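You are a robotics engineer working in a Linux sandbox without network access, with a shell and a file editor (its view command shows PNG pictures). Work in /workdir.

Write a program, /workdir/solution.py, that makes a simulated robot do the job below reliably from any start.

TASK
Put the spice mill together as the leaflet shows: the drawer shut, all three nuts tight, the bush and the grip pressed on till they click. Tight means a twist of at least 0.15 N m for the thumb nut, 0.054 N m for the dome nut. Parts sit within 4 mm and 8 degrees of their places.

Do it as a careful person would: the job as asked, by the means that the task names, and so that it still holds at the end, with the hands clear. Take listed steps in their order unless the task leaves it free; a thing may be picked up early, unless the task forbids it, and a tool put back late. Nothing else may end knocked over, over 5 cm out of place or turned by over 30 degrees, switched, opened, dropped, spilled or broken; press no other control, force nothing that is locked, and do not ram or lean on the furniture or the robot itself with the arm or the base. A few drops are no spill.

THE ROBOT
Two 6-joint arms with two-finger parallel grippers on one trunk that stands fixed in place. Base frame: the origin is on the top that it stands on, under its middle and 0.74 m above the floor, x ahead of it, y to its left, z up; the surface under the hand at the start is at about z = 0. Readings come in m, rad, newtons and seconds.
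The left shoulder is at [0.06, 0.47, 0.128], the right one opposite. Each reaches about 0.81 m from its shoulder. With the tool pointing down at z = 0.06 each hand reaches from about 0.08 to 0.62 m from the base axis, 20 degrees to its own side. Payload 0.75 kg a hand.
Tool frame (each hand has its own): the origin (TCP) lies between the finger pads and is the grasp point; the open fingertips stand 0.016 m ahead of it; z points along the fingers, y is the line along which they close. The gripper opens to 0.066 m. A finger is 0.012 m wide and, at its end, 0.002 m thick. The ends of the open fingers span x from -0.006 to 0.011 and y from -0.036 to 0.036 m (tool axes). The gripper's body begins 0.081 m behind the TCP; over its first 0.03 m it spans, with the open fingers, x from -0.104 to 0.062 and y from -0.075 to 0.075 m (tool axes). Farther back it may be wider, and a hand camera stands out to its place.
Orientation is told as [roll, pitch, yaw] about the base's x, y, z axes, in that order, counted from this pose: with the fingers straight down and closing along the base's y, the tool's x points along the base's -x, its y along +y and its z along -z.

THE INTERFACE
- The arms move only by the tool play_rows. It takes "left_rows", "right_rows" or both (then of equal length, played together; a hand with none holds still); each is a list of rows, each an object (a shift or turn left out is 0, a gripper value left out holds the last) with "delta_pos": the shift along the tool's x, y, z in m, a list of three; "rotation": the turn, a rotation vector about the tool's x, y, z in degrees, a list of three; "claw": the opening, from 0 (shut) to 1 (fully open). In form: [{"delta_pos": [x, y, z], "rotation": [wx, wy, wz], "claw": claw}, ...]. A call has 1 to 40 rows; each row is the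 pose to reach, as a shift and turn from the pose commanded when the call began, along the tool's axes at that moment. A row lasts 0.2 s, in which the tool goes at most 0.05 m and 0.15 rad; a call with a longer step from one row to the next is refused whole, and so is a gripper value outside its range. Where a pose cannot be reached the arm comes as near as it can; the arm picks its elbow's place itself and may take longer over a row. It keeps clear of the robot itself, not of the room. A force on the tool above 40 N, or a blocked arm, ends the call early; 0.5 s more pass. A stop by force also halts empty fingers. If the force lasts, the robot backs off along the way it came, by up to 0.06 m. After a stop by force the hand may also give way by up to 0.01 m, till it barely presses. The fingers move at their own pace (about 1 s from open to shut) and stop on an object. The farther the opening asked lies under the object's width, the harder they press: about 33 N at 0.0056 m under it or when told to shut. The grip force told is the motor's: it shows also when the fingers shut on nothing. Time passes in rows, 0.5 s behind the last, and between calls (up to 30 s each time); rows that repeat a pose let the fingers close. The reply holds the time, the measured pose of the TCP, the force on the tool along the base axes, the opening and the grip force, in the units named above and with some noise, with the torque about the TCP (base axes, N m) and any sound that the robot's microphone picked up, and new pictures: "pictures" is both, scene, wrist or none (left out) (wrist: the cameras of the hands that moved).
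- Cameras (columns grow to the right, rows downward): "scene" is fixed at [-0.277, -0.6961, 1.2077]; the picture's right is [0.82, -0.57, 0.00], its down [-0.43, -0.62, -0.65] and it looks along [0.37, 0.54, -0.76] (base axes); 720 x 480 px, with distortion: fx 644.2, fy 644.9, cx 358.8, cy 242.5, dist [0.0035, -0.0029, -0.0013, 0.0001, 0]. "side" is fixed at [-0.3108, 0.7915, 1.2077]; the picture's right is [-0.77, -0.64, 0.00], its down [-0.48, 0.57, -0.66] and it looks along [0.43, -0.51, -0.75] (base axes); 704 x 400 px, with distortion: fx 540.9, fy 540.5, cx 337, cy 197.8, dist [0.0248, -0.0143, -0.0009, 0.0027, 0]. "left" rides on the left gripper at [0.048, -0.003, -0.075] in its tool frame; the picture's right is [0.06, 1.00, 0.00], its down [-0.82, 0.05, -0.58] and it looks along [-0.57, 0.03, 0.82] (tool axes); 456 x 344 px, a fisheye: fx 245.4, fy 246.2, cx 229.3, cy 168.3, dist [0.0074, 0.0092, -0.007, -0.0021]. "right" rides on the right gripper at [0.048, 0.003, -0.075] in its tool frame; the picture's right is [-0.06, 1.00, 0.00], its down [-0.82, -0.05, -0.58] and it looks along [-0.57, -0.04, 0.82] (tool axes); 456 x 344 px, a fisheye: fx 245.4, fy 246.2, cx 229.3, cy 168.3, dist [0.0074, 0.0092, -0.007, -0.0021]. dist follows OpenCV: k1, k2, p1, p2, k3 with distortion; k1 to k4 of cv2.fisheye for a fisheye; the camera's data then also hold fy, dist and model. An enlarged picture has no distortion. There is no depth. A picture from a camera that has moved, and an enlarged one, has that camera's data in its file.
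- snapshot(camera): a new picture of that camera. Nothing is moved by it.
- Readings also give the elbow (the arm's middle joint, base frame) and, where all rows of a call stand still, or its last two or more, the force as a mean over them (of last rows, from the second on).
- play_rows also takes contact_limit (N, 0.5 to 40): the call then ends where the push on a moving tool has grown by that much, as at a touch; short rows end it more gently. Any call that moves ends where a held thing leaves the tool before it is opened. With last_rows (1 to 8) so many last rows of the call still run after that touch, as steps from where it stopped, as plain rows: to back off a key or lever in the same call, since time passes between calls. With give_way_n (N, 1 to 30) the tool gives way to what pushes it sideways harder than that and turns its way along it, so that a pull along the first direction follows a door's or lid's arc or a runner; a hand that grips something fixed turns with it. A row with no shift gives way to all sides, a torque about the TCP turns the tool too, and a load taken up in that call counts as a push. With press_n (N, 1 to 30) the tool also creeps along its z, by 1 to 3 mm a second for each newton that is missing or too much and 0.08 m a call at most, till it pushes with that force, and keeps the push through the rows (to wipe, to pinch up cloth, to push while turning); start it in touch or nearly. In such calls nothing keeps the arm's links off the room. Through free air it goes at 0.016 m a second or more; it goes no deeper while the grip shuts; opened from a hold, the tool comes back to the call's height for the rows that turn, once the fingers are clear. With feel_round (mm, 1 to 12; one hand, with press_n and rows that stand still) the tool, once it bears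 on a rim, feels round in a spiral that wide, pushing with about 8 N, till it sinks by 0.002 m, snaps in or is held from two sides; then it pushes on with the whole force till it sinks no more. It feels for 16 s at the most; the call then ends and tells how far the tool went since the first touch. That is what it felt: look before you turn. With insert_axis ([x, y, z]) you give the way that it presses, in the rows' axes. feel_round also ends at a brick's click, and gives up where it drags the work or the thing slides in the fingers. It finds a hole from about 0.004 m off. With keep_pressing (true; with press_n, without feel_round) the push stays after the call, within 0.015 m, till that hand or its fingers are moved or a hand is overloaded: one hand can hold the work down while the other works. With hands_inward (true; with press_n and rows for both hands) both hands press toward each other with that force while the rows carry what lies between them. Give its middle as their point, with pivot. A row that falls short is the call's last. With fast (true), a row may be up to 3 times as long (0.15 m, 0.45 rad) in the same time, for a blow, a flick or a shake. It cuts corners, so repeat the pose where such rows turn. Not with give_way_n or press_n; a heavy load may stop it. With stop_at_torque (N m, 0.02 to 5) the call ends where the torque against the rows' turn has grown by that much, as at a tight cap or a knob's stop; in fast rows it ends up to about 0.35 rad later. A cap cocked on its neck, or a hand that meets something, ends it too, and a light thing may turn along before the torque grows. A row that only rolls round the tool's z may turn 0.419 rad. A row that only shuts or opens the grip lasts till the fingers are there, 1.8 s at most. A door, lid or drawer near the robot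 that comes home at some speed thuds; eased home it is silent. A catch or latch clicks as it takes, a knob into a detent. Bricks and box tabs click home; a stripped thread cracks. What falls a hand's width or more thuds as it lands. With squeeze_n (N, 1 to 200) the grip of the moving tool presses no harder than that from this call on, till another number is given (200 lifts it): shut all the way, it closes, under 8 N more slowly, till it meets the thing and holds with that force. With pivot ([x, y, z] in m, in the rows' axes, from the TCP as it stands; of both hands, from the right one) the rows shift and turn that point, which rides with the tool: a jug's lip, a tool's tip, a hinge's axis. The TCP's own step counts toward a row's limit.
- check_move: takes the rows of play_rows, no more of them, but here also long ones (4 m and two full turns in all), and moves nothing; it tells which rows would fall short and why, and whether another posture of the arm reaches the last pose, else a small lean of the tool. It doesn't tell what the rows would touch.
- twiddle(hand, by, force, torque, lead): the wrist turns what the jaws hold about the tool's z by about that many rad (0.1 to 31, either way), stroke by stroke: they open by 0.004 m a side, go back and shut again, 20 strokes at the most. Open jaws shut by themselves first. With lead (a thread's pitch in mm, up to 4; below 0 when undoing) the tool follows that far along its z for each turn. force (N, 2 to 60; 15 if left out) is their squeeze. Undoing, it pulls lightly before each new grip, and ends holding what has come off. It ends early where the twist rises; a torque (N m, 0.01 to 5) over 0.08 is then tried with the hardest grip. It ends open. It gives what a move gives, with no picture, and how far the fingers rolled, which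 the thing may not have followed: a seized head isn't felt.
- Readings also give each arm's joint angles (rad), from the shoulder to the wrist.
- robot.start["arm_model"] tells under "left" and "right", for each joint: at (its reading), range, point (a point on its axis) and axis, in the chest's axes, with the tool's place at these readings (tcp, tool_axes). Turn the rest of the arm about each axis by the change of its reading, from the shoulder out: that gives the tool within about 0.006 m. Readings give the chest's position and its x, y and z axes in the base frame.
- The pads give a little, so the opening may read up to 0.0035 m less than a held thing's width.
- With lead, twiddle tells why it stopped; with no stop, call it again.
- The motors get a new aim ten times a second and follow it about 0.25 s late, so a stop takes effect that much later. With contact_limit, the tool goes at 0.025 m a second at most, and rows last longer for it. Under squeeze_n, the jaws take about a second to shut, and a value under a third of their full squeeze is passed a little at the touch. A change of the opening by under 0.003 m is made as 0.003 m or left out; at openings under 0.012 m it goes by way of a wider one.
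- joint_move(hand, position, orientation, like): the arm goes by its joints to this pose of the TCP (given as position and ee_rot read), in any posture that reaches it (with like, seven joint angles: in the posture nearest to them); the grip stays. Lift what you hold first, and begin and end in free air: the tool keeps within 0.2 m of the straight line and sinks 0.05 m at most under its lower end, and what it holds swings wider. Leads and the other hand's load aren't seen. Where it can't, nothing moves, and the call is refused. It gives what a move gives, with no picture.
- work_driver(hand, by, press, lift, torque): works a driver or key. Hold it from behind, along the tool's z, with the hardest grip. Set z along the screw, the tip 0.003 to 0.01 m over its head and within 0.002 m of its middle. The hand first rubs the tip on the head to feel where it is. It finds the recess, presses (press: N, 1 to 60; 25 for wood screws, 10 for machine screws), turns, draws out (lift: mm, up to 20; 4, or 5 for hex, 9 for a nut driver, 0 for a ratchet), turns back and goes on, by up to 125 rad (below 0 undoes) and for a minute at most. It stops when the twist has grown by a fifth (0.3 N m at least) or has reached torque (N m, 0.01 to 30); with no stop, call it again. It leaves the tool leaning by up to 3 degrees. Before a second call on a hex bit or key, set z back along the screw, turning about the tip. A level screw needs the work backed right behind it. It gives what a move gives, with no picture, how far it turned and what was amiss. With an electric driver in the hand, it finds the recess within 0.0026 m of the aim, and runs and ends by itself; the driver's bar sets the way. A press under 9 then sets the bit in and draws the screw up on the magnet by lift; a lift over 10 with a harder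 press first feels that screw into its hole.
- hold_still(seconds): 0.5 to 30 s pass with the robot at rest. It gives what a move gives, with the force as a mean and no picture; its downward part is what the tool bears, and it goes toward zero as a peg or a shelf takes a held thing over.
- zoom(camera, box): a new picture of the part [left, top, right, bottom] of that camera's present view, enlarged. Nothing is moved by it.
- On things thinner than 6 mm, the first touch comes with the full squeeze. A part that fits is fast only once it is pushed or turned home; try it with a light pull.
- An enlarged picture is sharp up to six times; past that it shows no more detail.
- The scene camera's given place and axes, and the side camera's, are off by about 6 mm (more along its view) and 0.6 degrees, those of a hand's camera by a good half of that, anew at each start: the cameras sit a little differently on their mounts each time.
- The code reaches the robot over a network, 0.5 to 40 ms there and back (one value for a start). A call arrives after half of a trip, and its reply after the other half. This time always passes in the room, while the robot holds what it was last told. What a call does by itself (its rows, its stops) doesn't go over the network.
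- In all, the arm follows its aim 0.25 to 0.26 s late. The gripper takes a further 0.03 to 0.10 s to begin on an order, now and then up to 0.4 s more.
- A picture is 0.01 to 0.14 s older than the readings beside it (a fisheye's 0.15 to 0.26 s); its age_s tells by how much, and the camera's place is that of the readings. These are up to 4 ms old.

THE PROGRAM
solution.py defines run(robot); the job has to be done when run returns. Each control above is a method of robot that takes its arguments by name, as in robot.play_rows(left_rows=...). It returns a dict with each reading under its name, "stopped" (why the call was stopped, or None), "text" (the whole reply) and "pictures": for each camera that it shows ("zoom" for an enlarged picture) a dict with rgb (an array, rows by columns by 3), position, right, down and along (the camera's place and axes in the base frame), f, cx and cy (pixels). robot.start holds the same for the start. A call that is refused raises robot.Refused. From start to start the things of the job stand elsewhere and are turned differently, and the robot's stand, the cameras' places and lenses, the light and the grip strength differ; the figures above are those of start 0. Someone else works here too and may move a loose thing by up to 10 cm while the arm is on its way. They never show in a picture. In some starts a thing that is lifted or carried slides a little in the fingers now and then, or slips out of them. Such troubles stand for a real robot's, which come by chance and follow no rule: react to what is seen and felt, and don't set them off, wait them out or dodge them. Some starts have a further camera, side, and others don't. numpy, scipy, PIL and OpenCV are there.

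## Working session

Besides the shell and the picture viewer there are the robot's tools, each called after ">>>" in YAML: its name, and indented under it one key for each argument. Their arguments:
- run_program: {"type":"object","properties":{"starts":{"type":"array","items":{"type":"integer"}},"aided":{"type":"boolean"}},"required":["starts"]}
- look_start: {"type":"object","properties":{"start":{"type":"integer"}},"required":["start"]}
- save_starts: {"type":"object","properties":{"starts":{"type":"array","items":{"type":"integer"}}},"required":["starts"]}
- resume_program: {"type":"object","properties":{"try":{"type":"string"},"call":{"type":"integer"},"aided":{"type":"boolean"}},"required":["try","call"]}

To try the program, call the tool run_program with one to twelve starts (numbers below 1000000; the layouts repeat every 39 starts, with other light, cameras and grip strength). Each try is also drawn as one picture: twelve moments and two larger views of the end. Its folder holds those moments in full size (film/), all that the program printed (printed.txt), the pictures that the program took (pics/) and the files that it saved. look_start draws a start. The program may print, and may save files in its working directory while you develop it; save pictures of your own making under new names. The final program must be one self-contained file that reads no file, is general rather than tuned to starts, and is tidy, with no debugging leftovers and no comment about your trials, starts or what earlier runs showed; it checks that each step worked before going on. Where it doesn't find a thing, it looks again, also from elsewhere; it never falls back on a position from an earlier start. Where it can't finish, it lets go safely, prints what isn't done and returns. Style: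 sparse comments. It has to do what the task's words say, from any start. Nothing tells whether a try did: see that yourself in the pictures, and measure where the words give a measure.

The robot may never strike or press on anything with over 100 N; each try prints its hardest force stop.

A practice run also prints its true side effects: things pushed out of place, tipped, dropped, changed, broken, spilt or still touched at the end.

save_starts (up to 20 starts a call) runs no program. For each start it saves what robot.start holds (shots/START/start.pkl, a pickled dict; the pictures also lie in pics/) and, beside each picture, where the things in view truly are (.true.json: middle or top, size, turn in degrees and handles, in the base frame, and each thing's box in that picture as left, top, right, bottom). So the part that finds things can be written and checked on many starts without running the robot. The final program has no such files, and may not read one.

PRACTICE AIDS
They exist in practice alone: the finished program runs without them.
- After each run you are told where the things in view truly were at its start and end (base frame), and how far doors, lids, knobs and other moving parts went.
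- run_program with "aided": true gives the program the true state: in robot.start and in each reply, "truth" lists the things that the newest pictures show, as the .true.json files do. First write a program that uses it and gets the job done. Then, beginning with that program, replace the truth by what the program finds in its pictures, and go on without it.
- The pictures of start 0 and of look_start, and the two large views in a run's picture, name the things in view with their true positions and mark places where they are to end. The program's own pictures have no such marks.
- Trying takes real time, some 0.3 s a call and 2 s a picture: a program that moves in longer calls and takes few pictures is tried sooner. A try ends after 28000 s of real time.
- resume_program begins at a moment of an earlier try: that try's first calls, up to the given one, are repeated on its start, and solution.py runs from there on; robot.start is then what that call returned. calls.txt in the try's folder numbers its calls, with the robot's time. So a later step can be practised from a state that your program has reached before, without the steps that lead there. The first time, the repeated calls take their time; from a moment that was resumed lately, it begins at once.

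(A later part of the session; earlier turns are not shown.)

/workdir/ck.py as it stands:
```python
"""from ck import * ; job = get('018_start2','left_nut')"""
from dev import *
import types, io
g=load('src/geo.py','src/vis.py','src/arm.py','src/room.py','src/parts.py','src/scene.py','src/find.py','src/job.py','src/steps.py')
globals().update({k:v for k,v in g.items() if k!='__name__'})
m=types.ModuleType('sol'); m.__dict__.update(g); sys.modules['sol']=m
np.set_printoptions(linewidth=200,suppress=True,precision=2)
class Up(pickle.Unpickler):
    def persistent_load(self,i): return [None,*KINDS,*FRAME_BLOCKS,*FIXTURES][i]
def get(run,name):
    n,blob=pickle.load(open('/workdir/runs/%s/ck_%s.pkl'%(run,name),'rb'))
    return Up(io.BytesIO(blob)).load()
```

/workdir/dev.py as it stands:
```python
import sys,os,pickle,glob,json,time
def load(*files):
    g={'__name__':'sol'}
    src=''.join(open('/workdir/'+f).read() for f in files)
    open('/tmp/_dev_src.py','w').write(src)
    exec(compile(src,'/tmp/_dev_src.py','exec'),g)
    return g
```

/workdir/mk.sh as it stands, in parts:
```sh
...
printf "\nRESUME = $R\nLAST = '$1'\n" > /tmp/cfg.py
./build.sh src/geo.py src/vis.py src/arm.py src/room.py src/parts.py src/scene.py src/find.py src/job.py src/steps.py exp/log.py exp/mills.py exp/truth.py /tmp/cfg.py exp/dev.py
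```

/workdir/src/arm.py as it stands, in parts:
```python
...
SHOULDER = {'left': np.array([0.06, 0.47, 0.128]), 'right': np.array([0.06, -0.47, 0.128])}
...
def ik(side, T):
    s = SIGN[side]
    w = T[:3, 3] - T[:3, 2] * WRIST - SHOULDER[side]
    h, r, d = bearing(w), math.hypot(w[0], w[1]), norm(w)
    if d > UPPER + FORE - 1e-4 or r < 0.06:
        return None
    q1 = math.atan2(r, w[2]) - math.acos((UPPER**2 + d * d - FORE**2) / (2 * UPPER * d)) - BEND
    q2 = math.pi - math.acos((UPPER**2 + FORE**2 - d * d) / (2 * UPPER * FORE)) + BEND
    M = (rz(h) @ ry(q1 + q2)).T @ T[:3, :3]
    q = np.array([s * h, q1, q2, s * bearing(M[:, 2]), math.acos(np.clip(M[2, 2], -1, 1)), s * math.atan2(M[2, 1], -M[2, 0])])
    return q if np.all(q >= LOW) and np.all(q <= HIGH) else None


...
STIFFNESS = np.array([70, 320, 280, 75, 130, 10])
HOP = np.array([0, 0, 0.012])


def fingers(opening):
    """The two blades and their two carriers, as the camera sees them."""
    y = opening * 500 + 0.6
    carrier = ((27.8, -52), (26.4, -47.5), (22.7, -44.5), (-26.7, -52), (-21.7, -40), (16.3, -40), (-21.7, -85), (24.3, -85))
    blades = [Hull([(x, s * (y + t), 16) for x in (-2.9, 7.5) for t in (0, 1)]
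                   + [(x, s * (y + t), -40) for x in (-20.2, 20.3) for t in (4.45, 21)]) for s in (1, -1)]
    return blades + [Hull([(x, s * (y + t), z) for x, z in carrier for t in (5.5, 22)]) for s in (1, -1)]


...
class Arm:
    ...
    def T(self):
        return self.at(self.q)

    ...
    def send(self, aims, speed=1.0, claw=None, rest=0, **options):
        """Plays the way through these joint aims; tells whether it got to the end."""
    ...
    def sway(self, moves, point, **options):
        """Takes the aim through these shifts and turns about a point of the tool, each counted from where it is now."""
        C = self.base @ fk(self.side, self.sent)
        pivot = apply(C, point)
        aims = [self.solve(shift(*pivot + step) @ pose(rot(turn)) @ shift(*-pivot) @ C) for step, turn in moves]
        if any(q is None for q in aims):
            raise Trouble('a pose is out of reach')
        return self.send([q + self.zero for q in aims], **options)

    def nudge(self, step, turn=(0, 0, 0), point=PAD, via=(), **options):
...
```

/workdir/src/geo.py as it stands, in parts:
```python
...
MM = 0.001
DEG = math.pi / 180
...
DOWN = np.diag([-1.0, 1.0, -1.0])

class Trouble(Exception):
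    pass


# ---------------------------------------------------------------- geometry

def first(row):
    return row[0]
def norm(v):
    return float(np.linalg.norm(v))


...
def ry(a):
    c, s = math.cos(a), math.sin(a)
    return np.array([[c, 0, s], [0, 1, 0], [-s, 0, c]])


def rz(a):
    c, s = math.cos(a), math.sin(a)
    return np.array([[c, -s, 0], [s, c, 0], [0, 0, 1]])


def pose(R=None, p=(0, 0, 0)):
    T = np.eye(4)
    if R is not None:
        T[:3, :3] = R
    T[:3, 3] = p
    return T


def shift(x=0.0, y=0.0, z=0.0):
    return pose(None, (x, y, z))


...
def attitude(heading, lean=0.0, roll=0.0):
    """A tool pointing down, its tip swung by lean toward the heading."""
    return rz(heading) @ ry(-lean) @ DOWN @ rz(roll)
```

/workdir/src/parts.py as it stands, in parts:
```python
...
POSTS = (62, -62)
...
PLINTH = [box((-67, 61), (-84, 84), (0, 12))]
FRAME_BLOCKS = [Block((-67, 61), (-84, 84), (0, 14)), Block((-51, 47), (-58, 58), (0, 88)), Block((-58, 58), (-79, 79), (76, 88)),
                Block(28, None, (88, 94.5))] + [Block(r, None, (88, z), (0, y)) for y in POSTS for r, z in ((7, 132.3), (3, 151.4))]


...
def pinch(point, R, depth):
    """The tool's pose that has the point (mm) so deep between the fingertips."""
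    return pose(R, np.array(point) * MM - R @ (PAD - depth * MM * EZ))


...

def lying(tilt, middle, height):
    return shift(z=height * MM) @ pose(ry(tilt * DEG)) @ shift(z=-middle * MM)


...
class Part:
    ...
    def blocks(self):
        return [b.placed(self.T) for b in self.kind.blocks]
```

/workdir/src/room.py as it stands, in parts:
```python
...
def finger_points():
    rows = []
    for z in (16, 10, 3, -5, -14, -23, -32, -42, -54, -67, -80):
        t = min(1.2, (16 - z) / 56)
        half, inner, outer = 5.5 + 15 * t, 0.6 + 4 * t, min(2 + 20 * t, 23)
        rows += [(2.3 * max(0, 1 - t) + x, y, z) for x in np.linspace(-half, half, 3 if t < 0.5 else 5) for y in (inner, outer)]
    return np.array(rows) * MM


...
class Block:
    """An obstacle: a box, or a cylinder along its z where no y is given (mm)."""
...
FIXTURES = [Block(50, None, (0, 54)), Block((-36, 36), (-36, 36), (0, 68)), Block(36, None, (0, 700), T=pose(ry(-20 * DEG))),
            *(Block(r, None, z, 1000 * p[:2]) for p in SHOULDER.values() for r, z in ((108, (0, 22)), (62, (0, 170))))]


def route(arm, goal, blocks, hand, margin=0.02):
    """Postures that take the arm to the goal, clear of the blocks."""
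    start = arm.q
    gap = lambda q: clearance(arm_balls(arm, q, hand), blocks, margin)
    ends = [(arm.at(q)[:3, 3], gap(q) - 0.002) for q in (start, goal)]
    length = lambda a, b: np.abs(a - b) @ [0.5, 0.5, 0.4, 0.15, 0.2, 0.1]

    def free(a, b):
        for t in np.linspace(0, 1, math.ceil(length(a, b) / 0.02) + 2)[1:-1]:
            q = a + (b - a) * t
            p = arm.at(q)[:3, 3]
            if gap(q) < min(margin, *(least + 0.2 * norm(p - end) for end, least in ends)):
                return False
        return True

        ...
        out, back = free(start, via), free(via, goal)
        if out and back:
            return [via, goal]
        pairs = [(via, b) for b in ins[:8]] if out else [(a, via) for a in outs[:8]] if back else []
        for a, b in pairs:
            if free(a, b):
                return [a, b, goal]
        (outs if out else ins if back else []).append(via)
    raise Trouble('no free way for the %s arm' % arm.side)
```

```bash
cd /workdir; cat src/steps.py; cat exp/dev.py
```

```text
# ---------------------------------------------------------------- the job

STROKE = 2.5
AXIS = PAD * EZ
SWEEP = [Block(45, None, (185, 280)), Block(122, None, (275, 350)), Block(60, None, (350, 450))]
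SHUT = shift(-0.05, 0, 0.012)
PIN = (0.0803, 0, 0.008)
AWAY = -math.pi / 2


def upright(z, y=0.0):
    return [shift(0, y * MM, z * MM) @ t for t in turns(24)]


def lifted(T, mm):
    return shift(z=mm * MM) @ T


def at(T, p):
    return pose(T[:3, :3], p)


class Job(Hands):
    def fitted(self, kind):
        return next(p for p in self.parts if p.kind is kind and p.fitted)

    @property
    def tip(self):
        return apply(self.fitted(SPINDLE).T, (0, 0, LENGTH))

    def bring(self, kind, seat):
        self.find()
        if not self.loose(kind):
            raise Trouble('the %s was not found' % kind.name)
        part = min(self.loose(kind), key=lambda p: norm(p.middle - 5 * seat.poses[0][:3, 3]))
        for _ in range(12):
            thing, way, final = self.plan(part, seat)
            self.take(way.arm, thing, way.grasp, way.start)
            if final:
                self.hover(way.arm, seat, way.goal)
                return way.arm, way.goal
            self.lay(way.arm, way.goal)
        raise Trouble('no way to take the %s to its place' % kind.name)

    def leave(self, arm, goal, height=0.06):
        part = arm.held
        part.fitted = True
        self.release(arm, height)
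        part.T = goal

    def over_spindle(self, arm, goal, play, depth, mm):
        self.sight_spindle(arm, self.fitted(SPINDLE), play)
        self.enter(arm, at(goal, self.tip), depth, mm, 2.0)

    def drawer(self):
        """Slides the drawer more than half in, its nose dipping to the floor of the slot."""
        arm, goal = self.bring(DRAWER, Seat([shift(-0.033) @ SHUT], 61, -EX))
        for y, z, dip in ((0, 1.3, 1.2), (0, 1.3, 2.5), (2, 1.3, 1.5), (-2, 1.3, 1.5), (0, 3, 1.5)):
            lane = shift(0, y * MM, z * MM) @ goal @ pose(ry(dip * DEG))
            outside = shift(-0.061, 0, 0.002) @ lane
            self.poise(arm, outside, 0.7, 0.7, (0.086, 0, 0))
            self.feed(arm, shift(-0.061) @ lane, EZ, 0, 2)
            if self.feed(arm, lane, -EX, push=6) < 0.004:
                return self.leave(arm, at(goal, [self.place(arm.held)[0, 3], *goal[1:3, 3]]))
            arm.go(arm.line(outside @ arm.grasp), speed=0.4, rest=2)
            self.check_hold(arm)
        arm.go(arm.line(shift(-0.005, 0, 0.02) @ arm.T), speed=0.4)
        raise Trouble('the drawer does not go in')

    def shut_drawer(self):
        drawer = self.fitted(DRAWER)
        blocks = self.obstacles([drawer])
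        ways = [(self.cost(arm, [T @ grasp.T for S in (drawer.T, SHUT) for T in (S, lifted(S, 55))], 0.032, blocks) + grasp.cost, arm, grasp)
                for arm in self.arms for grasp in DRAWER.grasps]
        cost, arm, grasp = min(ways, key=first)
        if cost == math.inf:
            raise Trouble('no way to shut the drawer')
        self.park(self.other(arm))
        self.travel(arm, arm.solve(lifted(drawer.T, 55) @ grasp.T), claw=OPEN)
        drawer.T = shift(self.sight_drawer(arm)) @ SHUT
        if not self.pinch(arm, drawer, grasp):
            raise Trouble('the fingers missed the knob')
        self.feed(arm, SHUT, -EX, -0.004, 12 + 6 * min(self.failures, 3), 0.012)
        self.leave(arm, shift(self.place(drawer)[0, 3] - SHUT[0, 3]) @ SHUT, 0.07)
        arm.claw(OPEN)
        drawer.T = shift(self.sight_drawer(arm)) @ SHUT
        if drawer.T[0, 3] < SHUT[0, 3] - 0.002:
            raise Trouble('the drawer is not shut')

    def sight_drawer(self, arm):
        """How far the drawer is from shut."""
        drawer = self.fitted(DRAWER)
        view, others = arm.zoom(apply(drawer.T, [(-0.028, -0.03, 0), (0, 0.03, 0.04)]), 0.01), self.bodies(arm, HEART, drawer)
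        front, C = [DRAWER.shape[0], DRAWER.shape[3]], inv(arm.camera)
        T, _, score = max((fit(view, front, C @ shift(x * MM) @ drawer.T, others, (3, 1, 0.5), (0.5, 0.5, 1), np.eye(3)) for x in (-6, -3, 0, 3)),
                          key=lambda f: f[2])
        say('  drawer', score, six(offset(drawer.T, arm.camera @ T)), ((arm.camera @ T)[0, 3] - SHUT[0, 3]) * 1000)
        return (arm.camera @ T)[0, 3] - SHUT[0, 3]

    def spindle(self):
        arm, goal = self.bring(SPINDLE, Seat(upright(56), 40))
        goal = self.sight_frame(arm, HEART) @ goal
        arm.go(arm.line(lifted(goal, 45) @ arm.grasp), speed=0.5)
        self.enter(arm, lifted(goal, 17), 8)
        self.home(arm, goal, 5, 6)
        self.leave(arm, goal)

    def ring(self):
        arm, goal = self.bring(RING, Seat(upright(88), 105))
        goal = self.sight_frame(arm, HEART) @ goal
        self.over_spindle(arm, goal, 20, 12, 2)
        self.enter(arm, lifted(goal, 6.5), 4)
        self.home(arm, goal, 2)
        self.leave(arm, goal, 0.12)

    def hopper(self):
        arm, goal = self.bring(HOPPER, Seat(upright(94.5), 99))
        goal = self.sight_frame(arm, HEART) @ goal
        self.over_spindle(arm, goal, 20, 12, 3)
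        self.enter(arm, lifted(goal, 12.3), 6)
        self.home(arm, goal, 2, 4)
        self.leave(arm, goal)

    def bridge(self):
        arm, goal = self.bring(BRIDGE, Seat([shift(z=0.1323) @ pose(rz(a * DEG)) for a in (90, -90)], 61))
        goal = self.sight_frame(arm, (0, 0, 0.12)) @ goal
        self.over_spindle(arm, goal, 20, 12, 1)
        self.enter(arm, lifted(goal, 19.1), 7, 0.4, np.array([1, 1, 0.4]))
        self.home(arm, goal, 2)
        self.fitted(SPINDLE).T = shift(z=0.056)
        self.leave(arm, goal, 0.075)

    def start_nut(self, arm, goal, height):
        """Sets the held nut on its thread with the wrist wound back, and gives it a first turn."""
        for k, aside in enumerate(SEARCH):
            if k:
                arm.send([arm.aim], squeeze_n=200, rest=2)
                arm.nudge(0.015 * EZ, speed=0.4)
                self.check_hold(arm)
            yaw = bearing(self.place(arm.held)[:3, 0])
            for share in np.linspace(1, 0, 9):
                T = pose(rz(yaw + (arm.wound + STROKE) * share), goal[:3, 3] + aside)
                q = arm.solve(lifted(T, height + 12) @ arm.grasp)
                if q is not None and q[2] > BEND + 0.25 and SIGN[arm.side] * q[5] < arm.wound + 0.5:
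                    break
            if q is None or not arm.go([q], speed=0.8) or not self.poise(arm, lifted(T, height + 3), 0.4, 0.7):
                break
            self.feed(arm, T, EZ, 0, 3, 0.004)
            arm.roll(STROKE - arm.wound, squeeze_n=10, stop_at_torque=0.1)
            say('  caught', self.depth(arm, goal, EZ) * 1000)
            if self.depth(arm, goal, EZ) < (height - 1.2) * MM:
                arm.relax()
                arm.held.T, arm.held.fitted = goal, True
                self.nut, arm.held, arm.carrying = (arm, arm.held), None, None
                return
        arm.send([arm.aim], squeeze_n=200, rest=2)
        raise Trouble('the %s does not catch its thread' % arm.held.kind.name)

    def over_nut(self, arm, nut, height):
        """The tool's pose with the fingertips so high (mm) over the nut's seat, as upright as the arm's reach allows."""
        tips = apply(nut.T, (0, 0, height * MM))
        for lean in range(20):
            T = pose(attitude(arm.heading(tips), lean * DEG), tips) @ shift(*-AXIS)
            q = arm.solve(T)
            if q is not None and q[2] > BEND + 0.32:
                return T
        raise Trouble('the %s is out of reach' % nut.kind.name)

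    def screw(self, floor, squeeze, twist):
        """Runs the newest nut down and tightens it, the fingertips staying so high (mm) over its seat."""
        arm, nut = self.nut
        wide, total = nut.kind.width + 0.008, 0.0
        for k in range(16):
            T = self.over_nut(arm, nut, floor + max(0, 4 - 0.8 * k))
            if norm(arm.error(T, AXIS)[0]) > 0.02:
                self.travel(arm, arm.solve(self.over_nut(arm, nut, 40)), claw=wide)
                arm.go(arm.line(T), speed=0.4)
            arm.roll(-STROKE - arm.wound, claw=wide)
            T = T @ pose(rz(arm.wound))
            if norm(arm.error(T, AXIS)[0]) > 0.0016:
                arm.settle(T, AXIS, 0.8, 1.5, 0.008 * EZ)
            going = arm.roll(STROKE - arm.wound, 2.8 if k < 4 else 1.4, claw=0, squeeze_n=10, stop_at_torque=0.08)
            total += arm.wound + STROKE
            if arm.opening < nut.kind.width / 2:
                self.nut = None
                self.lose(nut, HEART)
                raise Trouble('the %s has come off' % nut.kind.name)
            if not going:
                arm.roll(-arm.wound, claw=wide)
                arm.settle(T @ pose(rz(arm.wound + STROKE)), AXIS, 1.2, 2, 0.008 * EZ)
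                if not arm.roll(1.0, 0.35, claw=0, squeeze_n=squeeze, stop_at_torque=twist) and 'torque' in arm.stopped:
                    say('  tight after', total / 2 / math.pi, arm.stopped)
                    return
        raise Trouble('the %s does not get tight' % nut.kind.name)

    def let_go(self):
        arm, nut = self.nut
        arm.relax()
        arm.claw(nut.kind.width + 0.008)
        self.rise(arm, 0.06)
        self.nut = None

    def thumb_nut(self):
        if not self.nut:
            y = min(POSTS, key=lambda y: sum(p.T[1, 3] * y > 0 for p in self.parts if p.kind is THUMB_NUT and p.fitted))
            arm, goal = self.bring(THUMB_NUT, Seat(upright(140.4, y), 12))
            self.start_nut(arm, self.sight_frame(arm, goal[:3, 3]) @ goal, 11)
        self.screw(4.6, 30, 0.25)
        self.let_go()

    def bush(self):
        arm, goal = self.bring(BUSH, Seat(upright(135), 59))
        goal = self.sight_frame(arm, (0, 0, 0.12)) @ goal
        self.over_spindle(arm, goal, 8, 26, 0.4)
        self.enter(arm, lifted(goal, 7.2), 4)
        self.home(arm, goal, 0.5)
        self.fitted(SPINDLE).T = shift(z=0.056)
        self.leave(arm, goal)

    def press_bush(self):
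        self.press(self.fitted(BUSH), 0.016, 1)

    def on_spindle(self, arm, goal):
        """Centres the goal on the spindle as the camera sees it, and notes how the square is turned."""
        spindle = self.fitted(SPINDLE)
        spindle.T = shift(z=0.056)
        view = self.sight_spindle(arm, spindle, 3)
        self.square = self.square + flats(view, inv(arm.camera) @ shift(*apply(spindle.T, (0, 0, 0.127))))
        return at(goal, [*self.tip[:2], goal[2, 3]])

    def washer(self, kind, z):
        arm, goal = self.bring(kind, Seat(upright(z), 194 - z))
        goal = self.on_spindle(arm, goal)
        self.enter(arm, lifted(goal, 193 - z), 16, 0.4, 2.0)
        self.home(arm, goal, 0)
        self.leave(arm, goal)

    def spacer(self):
        self.washer(SPACER, 151)

    def collar(self):
        self.washer(COLLAR, 162)

    def crank(self):
        arm, goal = self.bring(CRANK, Seat([pose(rz(self.square.argmax() * DEG), (0, 0, 0.171)) @ t for t in turns(4)], 23))
        goal = self.on_spindle(arm, goal)
        goal = goal @ pose(rz(wrap(self.square.argmax() * DEG - bearing(goal[:3, 0]), math.pi / 2)))
        self.enter(arm, lifted(goal, 22), 15, 0.4, 1.0, 10)
        self.home(arm, goal, 0)
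        self.leave(arm, at(pose(rz(bearing(self.place(arm.held)[:3, 0]))), goal[:3, 3]))

    def bar_crank(self, helper):
        """Puts the helper's shut fingers in the crank's way; tells the bearing at which the crank comes to rest."""
        crank, blocks, stops = bearing(self.fitted(CRANK).T[:3, 0]), self.blocks(helper) + SWEEP, []
        for swing, skew, lean in itertools.product(range(-75, 76, 15), (0, -25, 25), (60, 70, 80)):
            a = helper.heading(HEART) + math.pi + swing * DEG
            if abs(wrap(a - crank)) > 30 * DEG:
                T = pinch(rz(a) @ [80, 0, 0] + [0, 0, 172], attitude(a + math.pi + skew * DEG, lean * DEG), 10)
                stops.append((self.cost(helper, [T, T @ shift(z=-0.04)], 0, blocks) + abs(skew) / 25, a, T))
        cost, a, T = min(stops, key=first)
        if cost == math.inf:
            raise Trouble('no way to hold the crank')
        self.travel(helper, helper.solve(T @ shift(z=-0.04)), claw=0)
        helper.go(helper.line(T), speed=0.5)
        helper.settle(T, PAD, 2, 3)
        return a + 10 * DEG

    def wind(self, arm, angle):
        """Turns the spindle clockwise by the dome nut."""
        while angle > 2 * DEG:
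            arm.roll(-STROKE - arm.wound, claw=DOME_NUT.width + 0.008)
            start = arm.wound
            arm.roll(min(angle, 2 * STROKE), 1.0, claw=0, squeeze_n=10, rest=1)
            angle -= arm.wound - start

    def sight_crank(self, arm):
        """Finds where the crank points, first near where it did and then all round."""
        crank = self.fitted(CRANK)
        for span in (12, 180, 12):
            near = span < 180
            view = arm.zoom(apply(crank.T, crank.kind.points), 0.01) if near else arm.zoom([crank.T[:3, 3]], 0.1)
            C, others, ahead = inv(arm.camera), self.bodies(arm, HEART, crank), bearing(crank.T[:3, 0])
            guesses = [pose(rz(ahead + a * DEG) @ ry(2 * DEG), (0, 0, 0.171)) for a in range(-span, span + 1, 3)]
            guesses.sort(key=lambda T: -coarse(view, CRANK.shape, C @ T, others, 10 if near else 6)[1])
            T, _, score = max((fit(view, CRANK.shape, C @ T, others, (1.5, 1.5, 1), (1, 2, 5), T[:3, :3], 4) for T in guesses[:3]),
                              key=lambda f: f[2])
            say('  pin', score, six(offset(crank.T, arm.camera @ T)), math.degrees(bearing((arm.camera @ T)[:3, 0])))
            if score > 0.15:
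                crank.T = arm.camera @ T
                if near:
                    return
        raise Trouble('the crank is not to be seen')

    def dome_nut(self):
        if self.nut:
            arm = self.nut[0]
            self.travel(arm, arm.solve(self.over_nut(*self.nut, 60)), claw=OPEN)
            self.sight_crank(arm)
        else:
            arm, goal = self.bring(DOME_NUT, Seat(upright(183), 10))
            goal = self.on_spindle(arm, goal)
        helper, crank = self.other(arm), self.fitted(CRANK)
        rest = self.bar_crank(helper)
        if not self.nut:
            self.start_nut(arm, goal, 10)
        self.screw(2, 12, 0.1)
        crank.T = at(pose(rz(rest)), crank.T[:3, 3])
        helper.go(helper.line(helper.T @ shift(z=-0.04)), speed=0.5)
        self.park(helper)
        self.wind(arm, (rest - AWAY) % (2 * math.pi))
        crank.T = at(pose(rz(AWAY)), crank.T[:3, 3])
        self.let_go()

    def grip(self):
        crank = self.fitted(CRANK)
        arm, goal = self.bring(GRIP, Seat([shift(*apply(crank.T, PIN)) @ t for t in turns(24)], 17))
        self.sight_crank(arm)
        if norm(apply(crank.T, PIN) - goal[:3, 3]) > 0.03:
            raise Trouble('the crank has turned')
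        goal = at(goal, apply(crank.T, PIN))
        self.enter(arm, lifted(goal, 16), 8, 0.4, 1.5)
        self.home(arm, lifted(goal, 1), 0)
        self.leave(arm, self.place(arm.held))

    def press_grip(self):
        self.press(self.fitted(GRIP), 0, 5)

    def press_collar(self):
        """Pressing the grip can lever the bush out of its click; the collar passes a push on to it."""
        if self.heard('snap') - self.heard('pop') < 2:
            self.press(self.fitted(COLLAR), 0.032, 1)

    def aim_crank(self):
        """Sets the crank as the leaflet shows it, by shutting the fingers gently round the grip where that should be."""
        grip, crank = self.fitted(GRIP), self.fitted(CRANK)
        for _ in range(24):
            now = bearing(grip.T[:3, 3])
            a = now + np.clip(wrap(AWAY - now), -10 * DEG, 10 * DEG)
            goal, blocks = pose(rz(a - now)) @ grip.T, self.obstacles([grip])
            tools = [pinch(goal[:3, 3] / MM + 24 * EZ, attitude(a + math.pi + swing * DEG, lean * DEG), 5)
                     for swing in (0, -20, 20, 180) for lean in range(0, 41, 5)]
            cost, arm, T = min(((self.cost(arm, [T, lifted(T, 45)], OPEN, blocks) + 3 * T[2, 2], arm, T) for arm in self.arms for T in tools), key=first)
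            if cost == math.inf:
                raise Trouble('no way to turn the crank')
            self.park(self.other(arm))
            self.travel(arm, arm.solve(lifted(T, 45)), claw=OPEN)
            self.sight_fitted(arm, grip, 10)
            crank.T = pose(rz(bearing(grip.T[:3, 3]) - bearing(crank.T[:3, 0]))) @ crank.T
            say('  aim', math.degrees(bearing(grip.T[:3, 3])))
            if abs(wrap(AWAY - bearing(grip.T[:3, 3]))) < 1.5 * DEG:
                return
            if abs(wrap(a - bearing(grip.T[:3, 3]))) < 11 * DEG:
                arm.go(arm.line(T), speed=0.5)
                arm.settle(T, PAD, 1, 2)
                arm.claw(0, squeeze_n=5)
                arm.claw(OPEN)
                self.rise(arm, 0.05)
                grip.T = goal
        raise Trouble('the crank does not stay as the leaflet shows it')

    STEPS = ['settle_in', 'survey', 'drawer', 'shut_drawer', 'spindle', 'ring', 'hopper', 'bridge', 'thumb_nut', 'thumb_nut',
             'bush', 'press_bush', 'spacer', 'collar', 'crank', 'dome_nut', 'grip', 'press_grip', 'press_collar', 'aim_crank']

    def attempt(self, step):
        for self.failures in range(8):
            try:
                return step()
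            except Exception as trouble:
                say('TROUBLE', trouble if isinstance(trouble, Trouble) else traceback.format_exc()[-900:])
                reason = trouble
            if self.tried is not None:
                self.shunned, self.tried = self.shunned + [self.tried], None
            self.free_hands()
        raise Trouble(reason)


@hook(Finder, 'identify')
def _(old, self, arm, P, least):
    p = old(self, arm, P, least)
    say('  blob', P.mean(0)[:2] * 1000, *([p.kind.name, p.middle * 1000] if p else []))
    return p
@hook(Finder, 'look')
def _(old, self, arm, least):
    old(self, arm, least); say('  look', arm.side, [k.name[:3] for k in self.missing()])
@hook(Hands, 'check_hold')
def _(old, self, arm, *a, **k):
    G0 = arm.grasp
    s = old(self, arm, *a, **k)
    say('  hold', s, 'open', arm.opening * 1000, six(offset(inv(G0), inv(arm.grasp))))
    return s
@hook(Hands, 'plan')
def _(old, self, part, *a, **k):
    t = time.process_time(); p = old(self, part, *a, **k)
    w = p[1]; say('  plan', p[0].kind.name, '%.1fs' % (time.process_time() - t), w.arm.side, 'final' if p[2] else 'relay', w.cost, w.start[:2, 3] * 1000, w.goal[:2, 3] * 1000, 'lean', [round(math.degrees(math.acos(min(1, -(T @ w.grasp.T)[2, 2])))) for T in (w.start, w.goal)])
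    return p
@hook(Hands, 'feed')
def _(old, self, arm, goal, *a, **k):
    n = ROBOT[0].n; d = old(self, arm, goal, *a, **k)
    say('  feed', ROBOT[0].n - n, 'left', d * 1000, six(offset(goal, self.place(arm.held))), 'F', arm.force)
    return d
@hook(Hands, 'enter')
def _(old, self, arm, mouth, *a, **k):
    say('  enter', mouth[:3, 3] * 1000)
    return old(self, arm, mouth, *a, **k)
@hook(Scene, 'sight_frame')
def _(old, self, arm, p):
    T = old(self, arm, p); say('  frame', list(FITS.values())[-1][4], (apply(T, p) - p) * 1000, six(offset(np.eye(4), T))[3:]); return T
@hook(Scene, 'sight_spindle')
def _(old, self, arm, *a):
    s = old(self, arm, *a); say('  tip', list(FITS.values())[-1][4], self.tip * 1000, self.square.argmax(), [t['yaw'] % 90 for t in ROBOT[0].truth if t['name'] == 'grinding spindle']); return s
@hook(Hands, 'release')
def _(old, self, arm, *a, **k):
    part = arm.held; old(self, arm, *a, **k)
    v = arm.zoom([part.middle], 0.07)
    FITS[(v.pic['n'], 0)] = (v.pic, part.kind.shape, inv(arm.camera) @ part.T, self.bodies(arm, part.middle, part), 0, None, None)
    true_of(self, v.pic, part.kind, part.middle); say('       mine', part.middle * 1000)
@hook(Arm, 'roll')
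def _(old, self, *a, **k):
    ok = old(self, *a, **k)
    if 'squeeze_n' in k: say('  roll', ok, self.wound, 'M', self.torque[2], 'F', self.force, 'tip', apply(self.T, PAD * [0, 0, 1]) * 1000, self.opening * 1000)
    return ok
@hook(Job, 'let_go')
def _(old, self):
    arm, nut = self.nut; old(self); peek(self, arm, nut.T, nut.kind)
@hook(Hands, 'press')
def _(old, self, part, *a):
    ok = old(self, part, *a); peek(self, min(self.arms, key=lambda a: norm(a.T[:2, 3])), part.T, part.kind); return ok
@hook(Arm, 'take')
def _(old, self, reply):
    old(self, reply)
    if getattr(self, 'carrying', None) and reply[self.side + '_gripper_force'] < 8: say('  SLACK', reply[self.side + '_gripper_force'], self.opening * 1000, self.T[:3, 3] * 1000)
def true_of(self, pic, kind, near):
    for t in pic['truth'] or []:
        if TRUE_NAMES.get(t['name'], [0])[0] is kind and norm(apply(inv(self.W), t['centre']) - near) < 0.08:
            say('  TRUE', t['name'], apply(inv(self.W), t['centre']) * 1000, t['yaw'], t['tilt'], t['foot_top_z'], {k: v for k, v in t.items() if k not in ('name', 'centre', 'yaw', 'tilt', 'foot_top_z', 'size', 'box')} or '')
def peek(self, arm, goal, kind):
    v = arm.zoom([goal[:3, 3]])
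    FITS[(v.pic['n'], 0)] = (v.pic, kind.shape, inv(arm.camera) @ goal, [arm.hand()], 0, None, None)
    true_of(self, v.pic, kind, goal[:3, 3])
@hook(Scene, 'settle_in')
def _(old, job):
    old(job)
    m = inv(job.origin)[:3, 3]; job.W = shift(round((m[0] - 0.035) / 0.05) * 0.05 + 0.035, round(m[1] / 0.05) * 0.05)
    say('mill', job.W[:2, 3], six(offset(job.W, inv(job.origin))), [max(a.misfits) for a in job.arms])
@hook(Finder, 'survey')
def _(old, job):
    old(job)
    for p in true_parts(ROBOT[0].start.get('truth') or [], job.W):
        d = min([norm(p.middle - q.middle) for q in job.parts if q.kind is p.kind] or [1])
        if d > 0.006: say('MISPLACED', p.kind.name, d)
def run(robot):
    ROBOT[0] = robot = Proxy(robot)
    try:
        job, begin = (restore(RESUME[0]), int(RESUME[1])) if RESUME else (Job(robot), 0)
        for i, name in list(enumerate(Job.STEPS))[begin:]:
            if i: checkpoint(job, '%d' % i, name)
            job.attempt(getattr(job, name))
            if name == LAST: break
        for arm in job.arms: job.park(arm)
        checkpoint(job, 'end', 'DONE')
    except Exception:
        say('FAILED', traceback.format_exc()[-700:])
    dump()
```

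```bash
cd /workdir; cp -r src old/src_ctx7; grep -h -B3 'caught' runs/031_*/trace.txt | grep -E 'feed|caught' | awk '/feed/{f=$0} /caught/{print $NF, "|", f}' | cut -c1-120 | head -40; cat exp/log.py | head -95; cat exp/truth.py; cat t25.py
```

```text
6.99 | 472   feed 2 left 9.14 [-0.2   0.24  9.14 -0.1   0.26 -0.15] F [ 3.4 -4.2  4.6]
4.79 | 553   feed 2 left 8.38 [ 0.28 -0.38  8.38  0.14 -0.44 -0.14] F [-0.2 -0.5 10.4]
6.88 | 837   feed 3 left 7.73 [ 1.1   1.17  7.73 -0.53 -0.29  0.04] F [2.1 5.6 6. ]
4.09 | 467   feed 2 left 7.63 [-1.2  -0.3   7.63  0.   -0.06 -0.04] F [-0.8  0.6  5.5]
5.98 | 518   feed 3 left 8.81 [-0.07 -0.15  8.81 -0.29  0.52 -0.05] F [ 1.4 -2.   7.7]
3.71 | 796   feed 3 left 7.80 [-0.85 -0.86  7.8  -0.48  0.36 -0.35] F [-1.8 -0.2 14.1]
8.62 | 666   feed 2 left 8.73 [ 0.19  0.4   8.73 -0.1   0.43 -0.01] F [ 2.8 -3.9  4. ]
6.08 | 936   feed 3 left 8.45 [0.64 0.01 8.45 0.01 0.17 0.25] F [ 1.  -2.8  5.8]
5.63 | 557   feed 4 left 5.95 [ 1.29 -0.86  5.95 -0.71  0.31 -0.28] F [2.5 5.4 6.4]
5.08 | 631   feed 2 left 8.72 [ 0.31 -0.57  8.72 -0.06 -0.17  0.27] F [-0.8 -1.   8.5]
5.73 | 866   feed 3 left 6.66 [-0.55  0.03  6.66 -0.32  0.37 -0.13] F [1.7 2.6 6.4]
2.72 | 605   feed 3 left 5.56 [-0.15 -0.06  5.56  0.31 -0.04  0.21] F [ 0.1 -2.5 11.8]
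2.85 | 662   feed 3 left 6.14 [ 0.24 -0.16  6.14 -0.23 -0.03  0.04] F [-2.9 -1.5 13.9]
4.98 | 876   feed 2 left 6.98 [-0.65 -0.63  6.98 -0.   -0.29  0.05] F [-0.8  0.2  7.6]
5.35 | 428   feed 3 left 6.34 [-0.4   0.53  6.34 -0.35  0.72  0.14] F [ 1.4 -4.7  6.4]
3.88 | 497   feed 3 left 6.10 [ 0.87 -0.03  6.1  -0.05 -0.14  0.22] F [-1.3 -1.5 13.9]
6.36 | 754   feed 3 left 7.07 [ 1.55 -0.11  7.07 -0.31 -0.23  0.05] F [1.8 4.8 5.6]
5.34 | 575   feed 2 left 8.29 [-0.01  0.02  8.29  0.27 -0.13  0.3 ] F [-0.6  1.   9.2]
6.38 | 654   feed 2 left 8.40 [ 0.11 -0.37  8.4  -0.23  0.5  -0.03] F [ 1.6 -1.7  5.3]
4.88 | 488   feed 2 left 8.38 [ 0.26  0.29  8.38  0.22 -0.39 -0.1 ] F [-0.1  1.   8.7]
4.86 | 544   feed 2 left 6.27 [ 0.91  0.15  6.27  0.23 -0.36 -0.16] F [-1.1 -1.5 10.7]
5.91 | 814   feed 3 left 6.99 [ 0.56  0.52  6.99 -0.42  0.54  0.1 ] F [1.  1.  7.3]


import pickle, time, sys, types, traceback, base64, zlib, io
LOG, FITS, NOTE = [], {}, ['']
class Proxy:
    def __init__(self, robot, n=0):
        self.r, self.n, self.start, self.Refused, self.truth, self.t = robot, n, robot.start, robot.Refused, None, robot.start['t']
    def __getattr__(self, name):
        def call(**k):
            out = getattr(self.r, name)(**k)
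            self.n += 1
            self.t = out.get('t', self.t)
            if out.get('truth'): self.truth = out['truth']
            for p in (out.get('pictures') or {}).values():
                p['n'], p['truth'] = self.n, out.get('truth')
            if out.get('stopped'): say('STOP', name, out['stopped'])
            for line in out['text'].split('\n'):
                if 'sound' in line or 'heard' in line: say('   ', line)
            LOG.append(dict(tag='call', n=self.n, name=name, text=out['text'], args={a: b for a, b in k.items() if 'rows' not in a}))
            return out
        return call
ROBOT = [None]
def say(*a):
    with np.printoptions(precision=2, suppress=True, linewidth=200):
        line = '%d ' % ROBOT[0].n + ' '.join(('%.2f' % x if isinstance(x, float) else str(x)) for x in a)
    with open('trace.txt', 'a') as f: f.write(line + '\n')
def six(d): return np.r_[d[:3] / MM, d[3:] / DEG]
def hook(cls, name):
    def deco(f):
        old = getattr(cls, name)
        setattr(cls, name, lambda *a, **k: f(old, *a, **k))
    return deco
@hook(Arm, 'send')
def _(old, self, aims, *a, **k):
    before = self.read.copy()
    ok = old(self, aims, *a, **k)
    LOG.append(dict(tag='move', n=ROBOT[0].n, side=self.side, before=before, read=self.read.copy(), sent=self.sent.copy(), t=ROBOT[0].t, f=self.force, tq=self.torque, opening=self.opening,
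                    stopped=self.stopped, zero=self.zero.copy(), T=self.T, held=self.held and (self.held.kind.name, self.T @ inv(self.grasp))))
    return ok
@hook(Arm, 'settle')
def _(old, self, T, point=PAD, *a, **k):
    n, e0 = ROBOT[0].n, self.error(T, point)[0] / MM
    ok = old(self, T, point, *a, **k)
    say('  settle', ok, ROBOT[0].n - n, e0, '->', six(np.r_[self.error(T, point)]))
    return ok
@hook(Arm, 'calibrate')
def _(old, self, nominal):
    self.misfits = old(self, nominal)
    return self.misfits
@hook(View, '__init__')
def _(old, self, pic):
    old(self, pic); self.pic = pic
_refine = refine
def refine(view, shape, T, prior, others=(), *a, **k):
    out = _refine(view, shape, T, prior, others, *a, **k)
    key = (view.pic['n'], id(shape) if not k.get('only') else 0)
    if key not in FITS or out[2] > FITS[key][4] :
        FITS[key] = (view.pic, shape, out[0], others, out[2], prior, T)
    return out
_mod = types.ModuleType('sol'); sys.modules['sol'] = _mod
def register():
    for k, v in list(globals().items()):
        if isinstance(v, type) and v.__module__ == globals().get('__name__'):
            v.__module__ = 'sol'; setattr(_mod, k, v)
def shared():
    return [ROBOT[0], *KINDS, *FRAME_BLOCKS, *FIXTURES]
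class Pk(pickle.Pickler):
    def persistent_id(self, o):
        return next((i for i, s in enumerate(self.S) if o is s), None) if isinstance(o, (Proxy, Kind, Block)) else None
class Up(pickle.Unpickler):
    def persistent_load(self, i): return shared()[i]
def checkpoint(job, name, title=''):
    register()
    for a in job.arms: a.wide.maps = {}; a.wide.smooth = a.wide.log = None
    f = io.BytesIO(); p = Pk(f); p.S = shared(); p.dump(job)
    pickle.dump((ROBOT[0].n, f.getvalue()), open('ck_%s.pkl' % name, 'wb'))
    say('==', name, title, 't', ROBOT[0].t)
def restore(path):
    register()
    n, blob = pickle.load(open(path, 'rb'))
    ROBOT[0].n = n
    return Up(io.BytesIO(blob)).load()
def dump():
    register()
    pickle.dump(LOG, open('log.pkl', 'wb'))
    pickle.dump(FITS, open('fits.pkl', 'wb'))
TRUE_NAMES = {'mill drawer': (DRAWER, -0.0288), 'grinding spindle': (SPINDLE, 0), 'grinding ring': (RING, 0), 'brass hopper': (HOPPER, 0), 'mill bridge': (BRIDGE, 0),
              'thumb nut': (THUMB_NUT, 0), 'nylon bush': (BUSH, 0), 'spacer': (SPACER, 0), 'notched collar': (COLLAR, 0), 'mill crank': (CRANK, -0.039),
              'dome nut': (DOME_NUT, 0), 'crank grip': (GRIP, 0), 'spindle block': (WOOD, 0)}


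def true_mill(things):
    m = next(m for key, m in MILLS if any(norm(np.array(t['centre']) - key) < 0.003 for t in things if t['name'] == 'mill drawer'))
    return shift(round((m[0] - 0.035) / 0.05) * 0.05 + 0.035, round(m[1] / 0.05) * 0.05)
def true_parts(things, W):
    out = []
    for t in things:
        if t['name'] in TRUE_NAMES:
            kind, dx = TRUE_NAMES[t['name']]
            yaw = t['yaw'] + {DRAWER: 90, SPINDLE: -90, GRIP: 180}.get(kind, 0)
            out.append(Part(kind, inv(W) @ pose(rz(yaw * DEG), [*t['centre'][:2], 0]) @ shift(dx) @ kind.rest))
    return out
def true_survey(job):
    things = ROBOT[0].start['truth']
    job.W = true_mill(things)
    job.parts = true_parts(things, job.W)
    job.fixed.append(Block((0, 200), (-260, 260), (0, 320), T=shift(0.2) @ pose(ry(33 * DEG))))
    for t in things:
        if t['name'] == 'leaflet': job.fixed[-1] = Block((0, 200), (-215, 215), (0, 305), T=inv(job.W) @ pose(rz((t['yaw'] + 90) * DEG), [*t['centre'][:2], 0]) @ shift(-0.1) @ pose(ry(30 * DEG)))
    say('mill err', six(offset(job.W, inv(job.origin))), [(a.zero / DEG, a.misfits) for a in job.arms])
"""offline plan over all layouts"""
from ck import *
import multiprocessing as mp
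exec(open('exp/mills.py').read()); 
src=open('exp/log.py').read(); exec(src[src.index('TRUE_NAMES'):]); exec(open('exp/truth.py').read())
def truth(s):
    names={}
    for f in glob.glob('shots/%d/pics/*.true.json'%s):
        d=json.load(open(f)); d=d if isinstance(d,list) else d.get('things')
        for t in d: names[(t['name'],tuple(t['centre']))]=t
    return list(names.values())
def setup(s,seed=0):
    st=pickle.load(open('shots/%d/start.pkl'%s,'rb'))
    job=Job(types.SimpleNamespace(start=st)); things=truth(s); W=true_mill(things)
    rng=np.random.default_rng(s+seed*100)
    job.anchor(inv(W))
    for a in job.arms: a.base=inv(W)@shift(*rng.normal(0,0.005,2))
    job.parts=true_parts(things,W)

    job.fixed[-1]=LEAFLET.placed(shift(0.22,0.05))
    for t in things:
        if t['name'] == 'leaflet': job.fixed[-1] = LEAFLET.placed(inv(W) @ pose(rz((t['yaw'] + 90) * DEG), [*t['centre'][:2], 0]) @ shift(-0.095))
    job.cells=apply(job.origin,CELLS); job.clean=np.ones(len(CELLS),bool)
    return job
SEATS=[(DRAWER, Seat([shift(-0.033) @ SHUT], 61, -EX)),(SPINDLE, Seat(upright(56), 40)),(RING, Seat(upright(88), 105)),(HOPPER, Seat(upright(94.5), 99)),
 (BRIDGE, Seat([shift(z=0.1323) @ pose(rz(a * DEG)) for a in (90, -90)], 61)),(THUMB_NUT, Seat(upright(140.4, 62), 12)),(THUMB_NUT, Seat(upright(140.4, -62), 12)),
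 (BUSH,Seat(upright(135),59)),(SPACER,Seat(upright(151),43)),(COLLAR,Seat(upright(162),32)),(CRANK,Seat([shift(z=0.171)@pose(rz(a*DEG)) for a in (-120,-30,60,150)],23)),(DOME_NUT,Seat(upright(183),10)),
 (GRIP,Seat(upright(177,-80.5),17))]
def one(s):
    job=setup(s); out=[]; t0=time.process_time()
    for kind,seat in SEATS:
        part=min(job.loose(kind), key=lambda p: norm(p.middle - 5 * seat.poses[0][:3, 3])); txt=kind.name[:2]
        try:
            for k in range(6):
                p,w,final=job.plan(part,seat); p.T=w.goal
                txt+=':%s%s%.0f'%('' if p is part else '['+p.kind.name[:3]+']',w.arm.side[0].upper(),w.cost)
                if final: break
        except Trouble as e: txt+=':FAIL'; part.T=seat.poses[0]
        part.fitted=True; out.append(txt)
        if kind is DRAWER: part.T=SHUT
        if kind is DOME_NUT: job.fitted(CRANK).T=shift(z=0.171)@pose(rz(AWAY))
    grip=job.fitted(GRIP); a=AWAY; goal=grip.T; blocks=job.obstacles([grip])
    tools = [pinch(goal[:3, 3] / MM + 24 * EZ, attitude(a + math.pi + swing * DEG, lean * DEG), 5) for swing in (0, -20, 20, 180) for lean in range(0, 41, 5)]
    out.append('aim %.1f'%(3+min(job.cost(arm, [T, lifted(T, 45)], OPEN, blocks) + 3 * T[2, 2] for arm in job.arms for T in tools)))
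    return '%d %.0fs '%(s,time.process_time()-t0)+' '.join(out)
if __name__=='__main__':
    with mp.Pool(2) as P:
        for r in P.imap(one,[int(a) for a in sys.argv[1:]] or range(39)): print(r,flush=True)
```

```bash
cd /workdir; cat > /tmp/ed1.py <<'EOF'
import re
def sub(path, old, new, count=1):
    s = open(path).read()
    assert s.count(old) >= 1, (path, old[:70])
    assert count != 1 or s.count(old) == 1, ('many', path, old[:70])
    open(path, 'w').write(s.replace(old, new))

# geo
sub('src/geo.py', '''class Trouble(Exception):
    pass
''', '''class Trouble(Exception):
    """A step went wrong and may be tried again."""


class Unfinished(Exception):
    """The job cannot go on."""
''')
sub('src/geo.py', '''    return rz(heading) @ ry(-lean) @ DOWN @ rz(roll)
''', '''    return rz(heading) @ ry(-lean) @ DOWN @ rz(roll)


def tilt(T):
    """The angle, in degrees, between a pose's z and the vertical."""
    return math.degrees(math.acos(np.clip(T[2, 2], -1, 1)))
''')

# arm
sub('src/arm.py', '''    carrier = ((27.8, -52), (26.4, -47.5), (22.7, -44.5), (-26.7, -52), (-21.7, -40), (16.3, -40), (-21.7, -85), (24.3, -85))
''', '')
sub('src/arm.py', 'for x, z in carrier for', 'for x, z in CARRIER for')
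sub('src/arm.py', '''HOP = np.array([0, 0, 0.012])
''', '''HOP = np.array([0, 0, 0.012])
CARRIER = (27.8, -52), (26.4, -47.5), (22.7, -44.5), (-26.7, -52), (-21.7, -40), (16.3, -40), (-21.7, -85), (24.3, -85)
''')
sub('src/arm.py', '''        if any(q is None for q in aims):
            raise Trouble('a pose is out of reach')
        return self.send([q + self.zero for q in aims], **options)
''', '''        return aims[-1] is not None and self.send([q + self.zero for q in aims if q is not None], **options)
''')

# room
sub('src/room.py', '''    return np.array(rows) * MM
''', '''    return np.array(rows + [(x, y, z) for x, z in CARRIER[:6] for y in (5.5, 11, 16.5, 22)]) * MM
''')
sub('src/room.py', '''((108, (0, 22)), (62, (0, 170))))]
''', '''((108, (0, 22)), (62, (0, 170))))]
# The robot stops its hands short of its own shoulders.
KEEP_OFF = [Block(*size, 1000 * p[:2]) for p in SHOULDER.values() for size in ((120, None, (0, 95)), ((-200, 0), (-68, 68), (0, 98)))]
''')
sub('src/room.py', '''def route(arm, goal, blocks, hand, margin=0.02):
    """Postures that take the arm to the goal, clear of the blocks."""''', '''def route(arm, goal, blocks, hand, margin):
    """Postures that take the arm to the goal, clear of the blocks, if any are found."""''')
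sub('src/room.py', 'least + 0.2 * norm(p - end)', 'least + 10 * margin * norm(p - end)')
sub('src/room.py', '''    raise Trouble('no free way for the %s arm' % arm.side)
''', '''    return None
''')

# parts
sub('src/parts.py', '''FRAME_BLOCKS = [Block((-67, 61), (-84, 84), (0, 14)), Block((-51, 47), (-58, 58), (0, 88)), Block((-58, 58), (-79, 79), (76, 88)),
                Block(28, None, (88, 94.5))] + [Block(r, None, (88, z), (0, y)) for y in POSTS for r, z in ((7, 132.3), (3, 151.4))]
''', '''BODY_BLOCKS = [Block((-67, 61), (-84, 84), (0, 14)), Block((-51, 47), (-58, 58), (0, 88)), Block((-58, 58), (-79, 79), (76, 88)),
               Block(28, None, (88, 94.5))]
POST_BLOCKS = [Block(r, None, (88, z), (0, y)) for y in POSTS for r, z in ((7, 132.3), (3, 151.4))]
FRAME_BLOCKS = BODY_BLOCKS + POST_BLOCKS
''')
sub('src/parts.py', '''def lying(tilt, middle, height):
    return shift(z=height * MM) @ pose(ry(tilt * DEG)) @ shift(z=-middle * MM)
''', '''def tipping(height, middle):
    """Slanting grasps with which a part that has fallen over is turned on."""
    rows = (8.3, (-35, -40, -45, 45, 50, 55)), (middle, (70, -70, 90, -90, 110, -110)), (height - 8.3, (135, 140, 145, -125, -130, -135))
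    return [(pinch((0, 0, z), attitude(0, lean * DEG), 5), 4) for z, leans in rows for lean in leans]


def lying(angle, middle, height):
    return shift(z=height * MM) @ pose(ry(angle * DEG)) @ shift(z=-middle * MM)


def resting(profile, angle):
    a = angle * DEG
    return lying(angle, 0, max(r * math.sin(a) - z * math.cos(a) for r, z in profile))
''')
EOF
python3 /tmp/ed1.py; grep -n "rest\b" src/*.py exp/*.py t25.py | grep -v 'rest=[0-9]' | cut -c1-150
```

```text
src/arm.py:161:        path += [last] * rest
src/find.py:38:    return pose(rz(yaw), (p[0], p[1], 0)) @ shift(*-apply(kind.rest, kind.middle)[:2]) @ kind.rest
src/find.py:70:        if kind.rest[2, 2] < 0.9:
src/find.py:92:        pixel, height = norm(eye - middle) / view.f[0], apply(kind.rest, kind.middle)[2]
src/find.py:108:        if kind.round and kind.rest[2, 2] > 0.9:
src/job.py:97:        middle = apply(kind.rest, kind.middle) * [1, 1, 0]
src/job.py:100:                for turn in turns(1 if kind.round and kind.rest[2, 2] > 0.9 else 4 if kind is BRIDGE else 8):
src/job.py:101:                    yield shift(*P[i, :2]) @ turn @ shift(*-middle) @ kind.rest
src/parts.py:70:    def __init__(self, name, shape, blocks, width, grasps, also=(), rest=np.eye(4), round=True):
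src/parts.py:71:        self.name, self.shape, self.blocks, self.width, self.rest, self.round = name, shape, blocks, width * MM, rest, round
src/parts.py:97:    rest=lying(96, 68.5, 10.6), also={9.6: crosswise((60, 80, 100), (4,), 90, ACROSS)})
src/parts.py:122:              crosswise((24,), (7, 4), -50), soft=(2, 3), rest=lying(84.5, 17, 11.8),
src/steps.py:255:        """Puts the helper's shut fingers in the crank's way; tells the bearing at which the crank comes to rest."""
src/steps.py:305:        rest = self.bar_crank(helper)
src/steps.py:309:        crank.T = at(pose(rz(rest)), crank.T[:3, 3])
src/steps.py:312:        self.wind(arm, (rest - AWAY) % (2 * math.pi))
src/vis.py:64:                        rest = [(rn - r) * c / length, (rn - r) * s / length, (zn - z) / length, n1[0] * c, n1[0] * s, n1[1], 1]
src/vis.py:65:                        out.append(np.c_[rr * c, rr * s, z + (zn - z) * t, np.tile(rest, (m, 1))])
exp/e6.py:16:                arm.send([q], rest=rows - 1, **k)
exp/e6.py:33:    series('z0.5 rest', 20, (0, 0, -0.5), rows=4)
exp/e7.py:16:                arm.send([q], rest=rows - 1, **k)
exp/truth.py:12:            out.append(Part(kind, inv(W) @ pose(rz(yaw * DEG), [*t['centre'][:2], 0]) @ shift(dx) @ kind.rest))
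```

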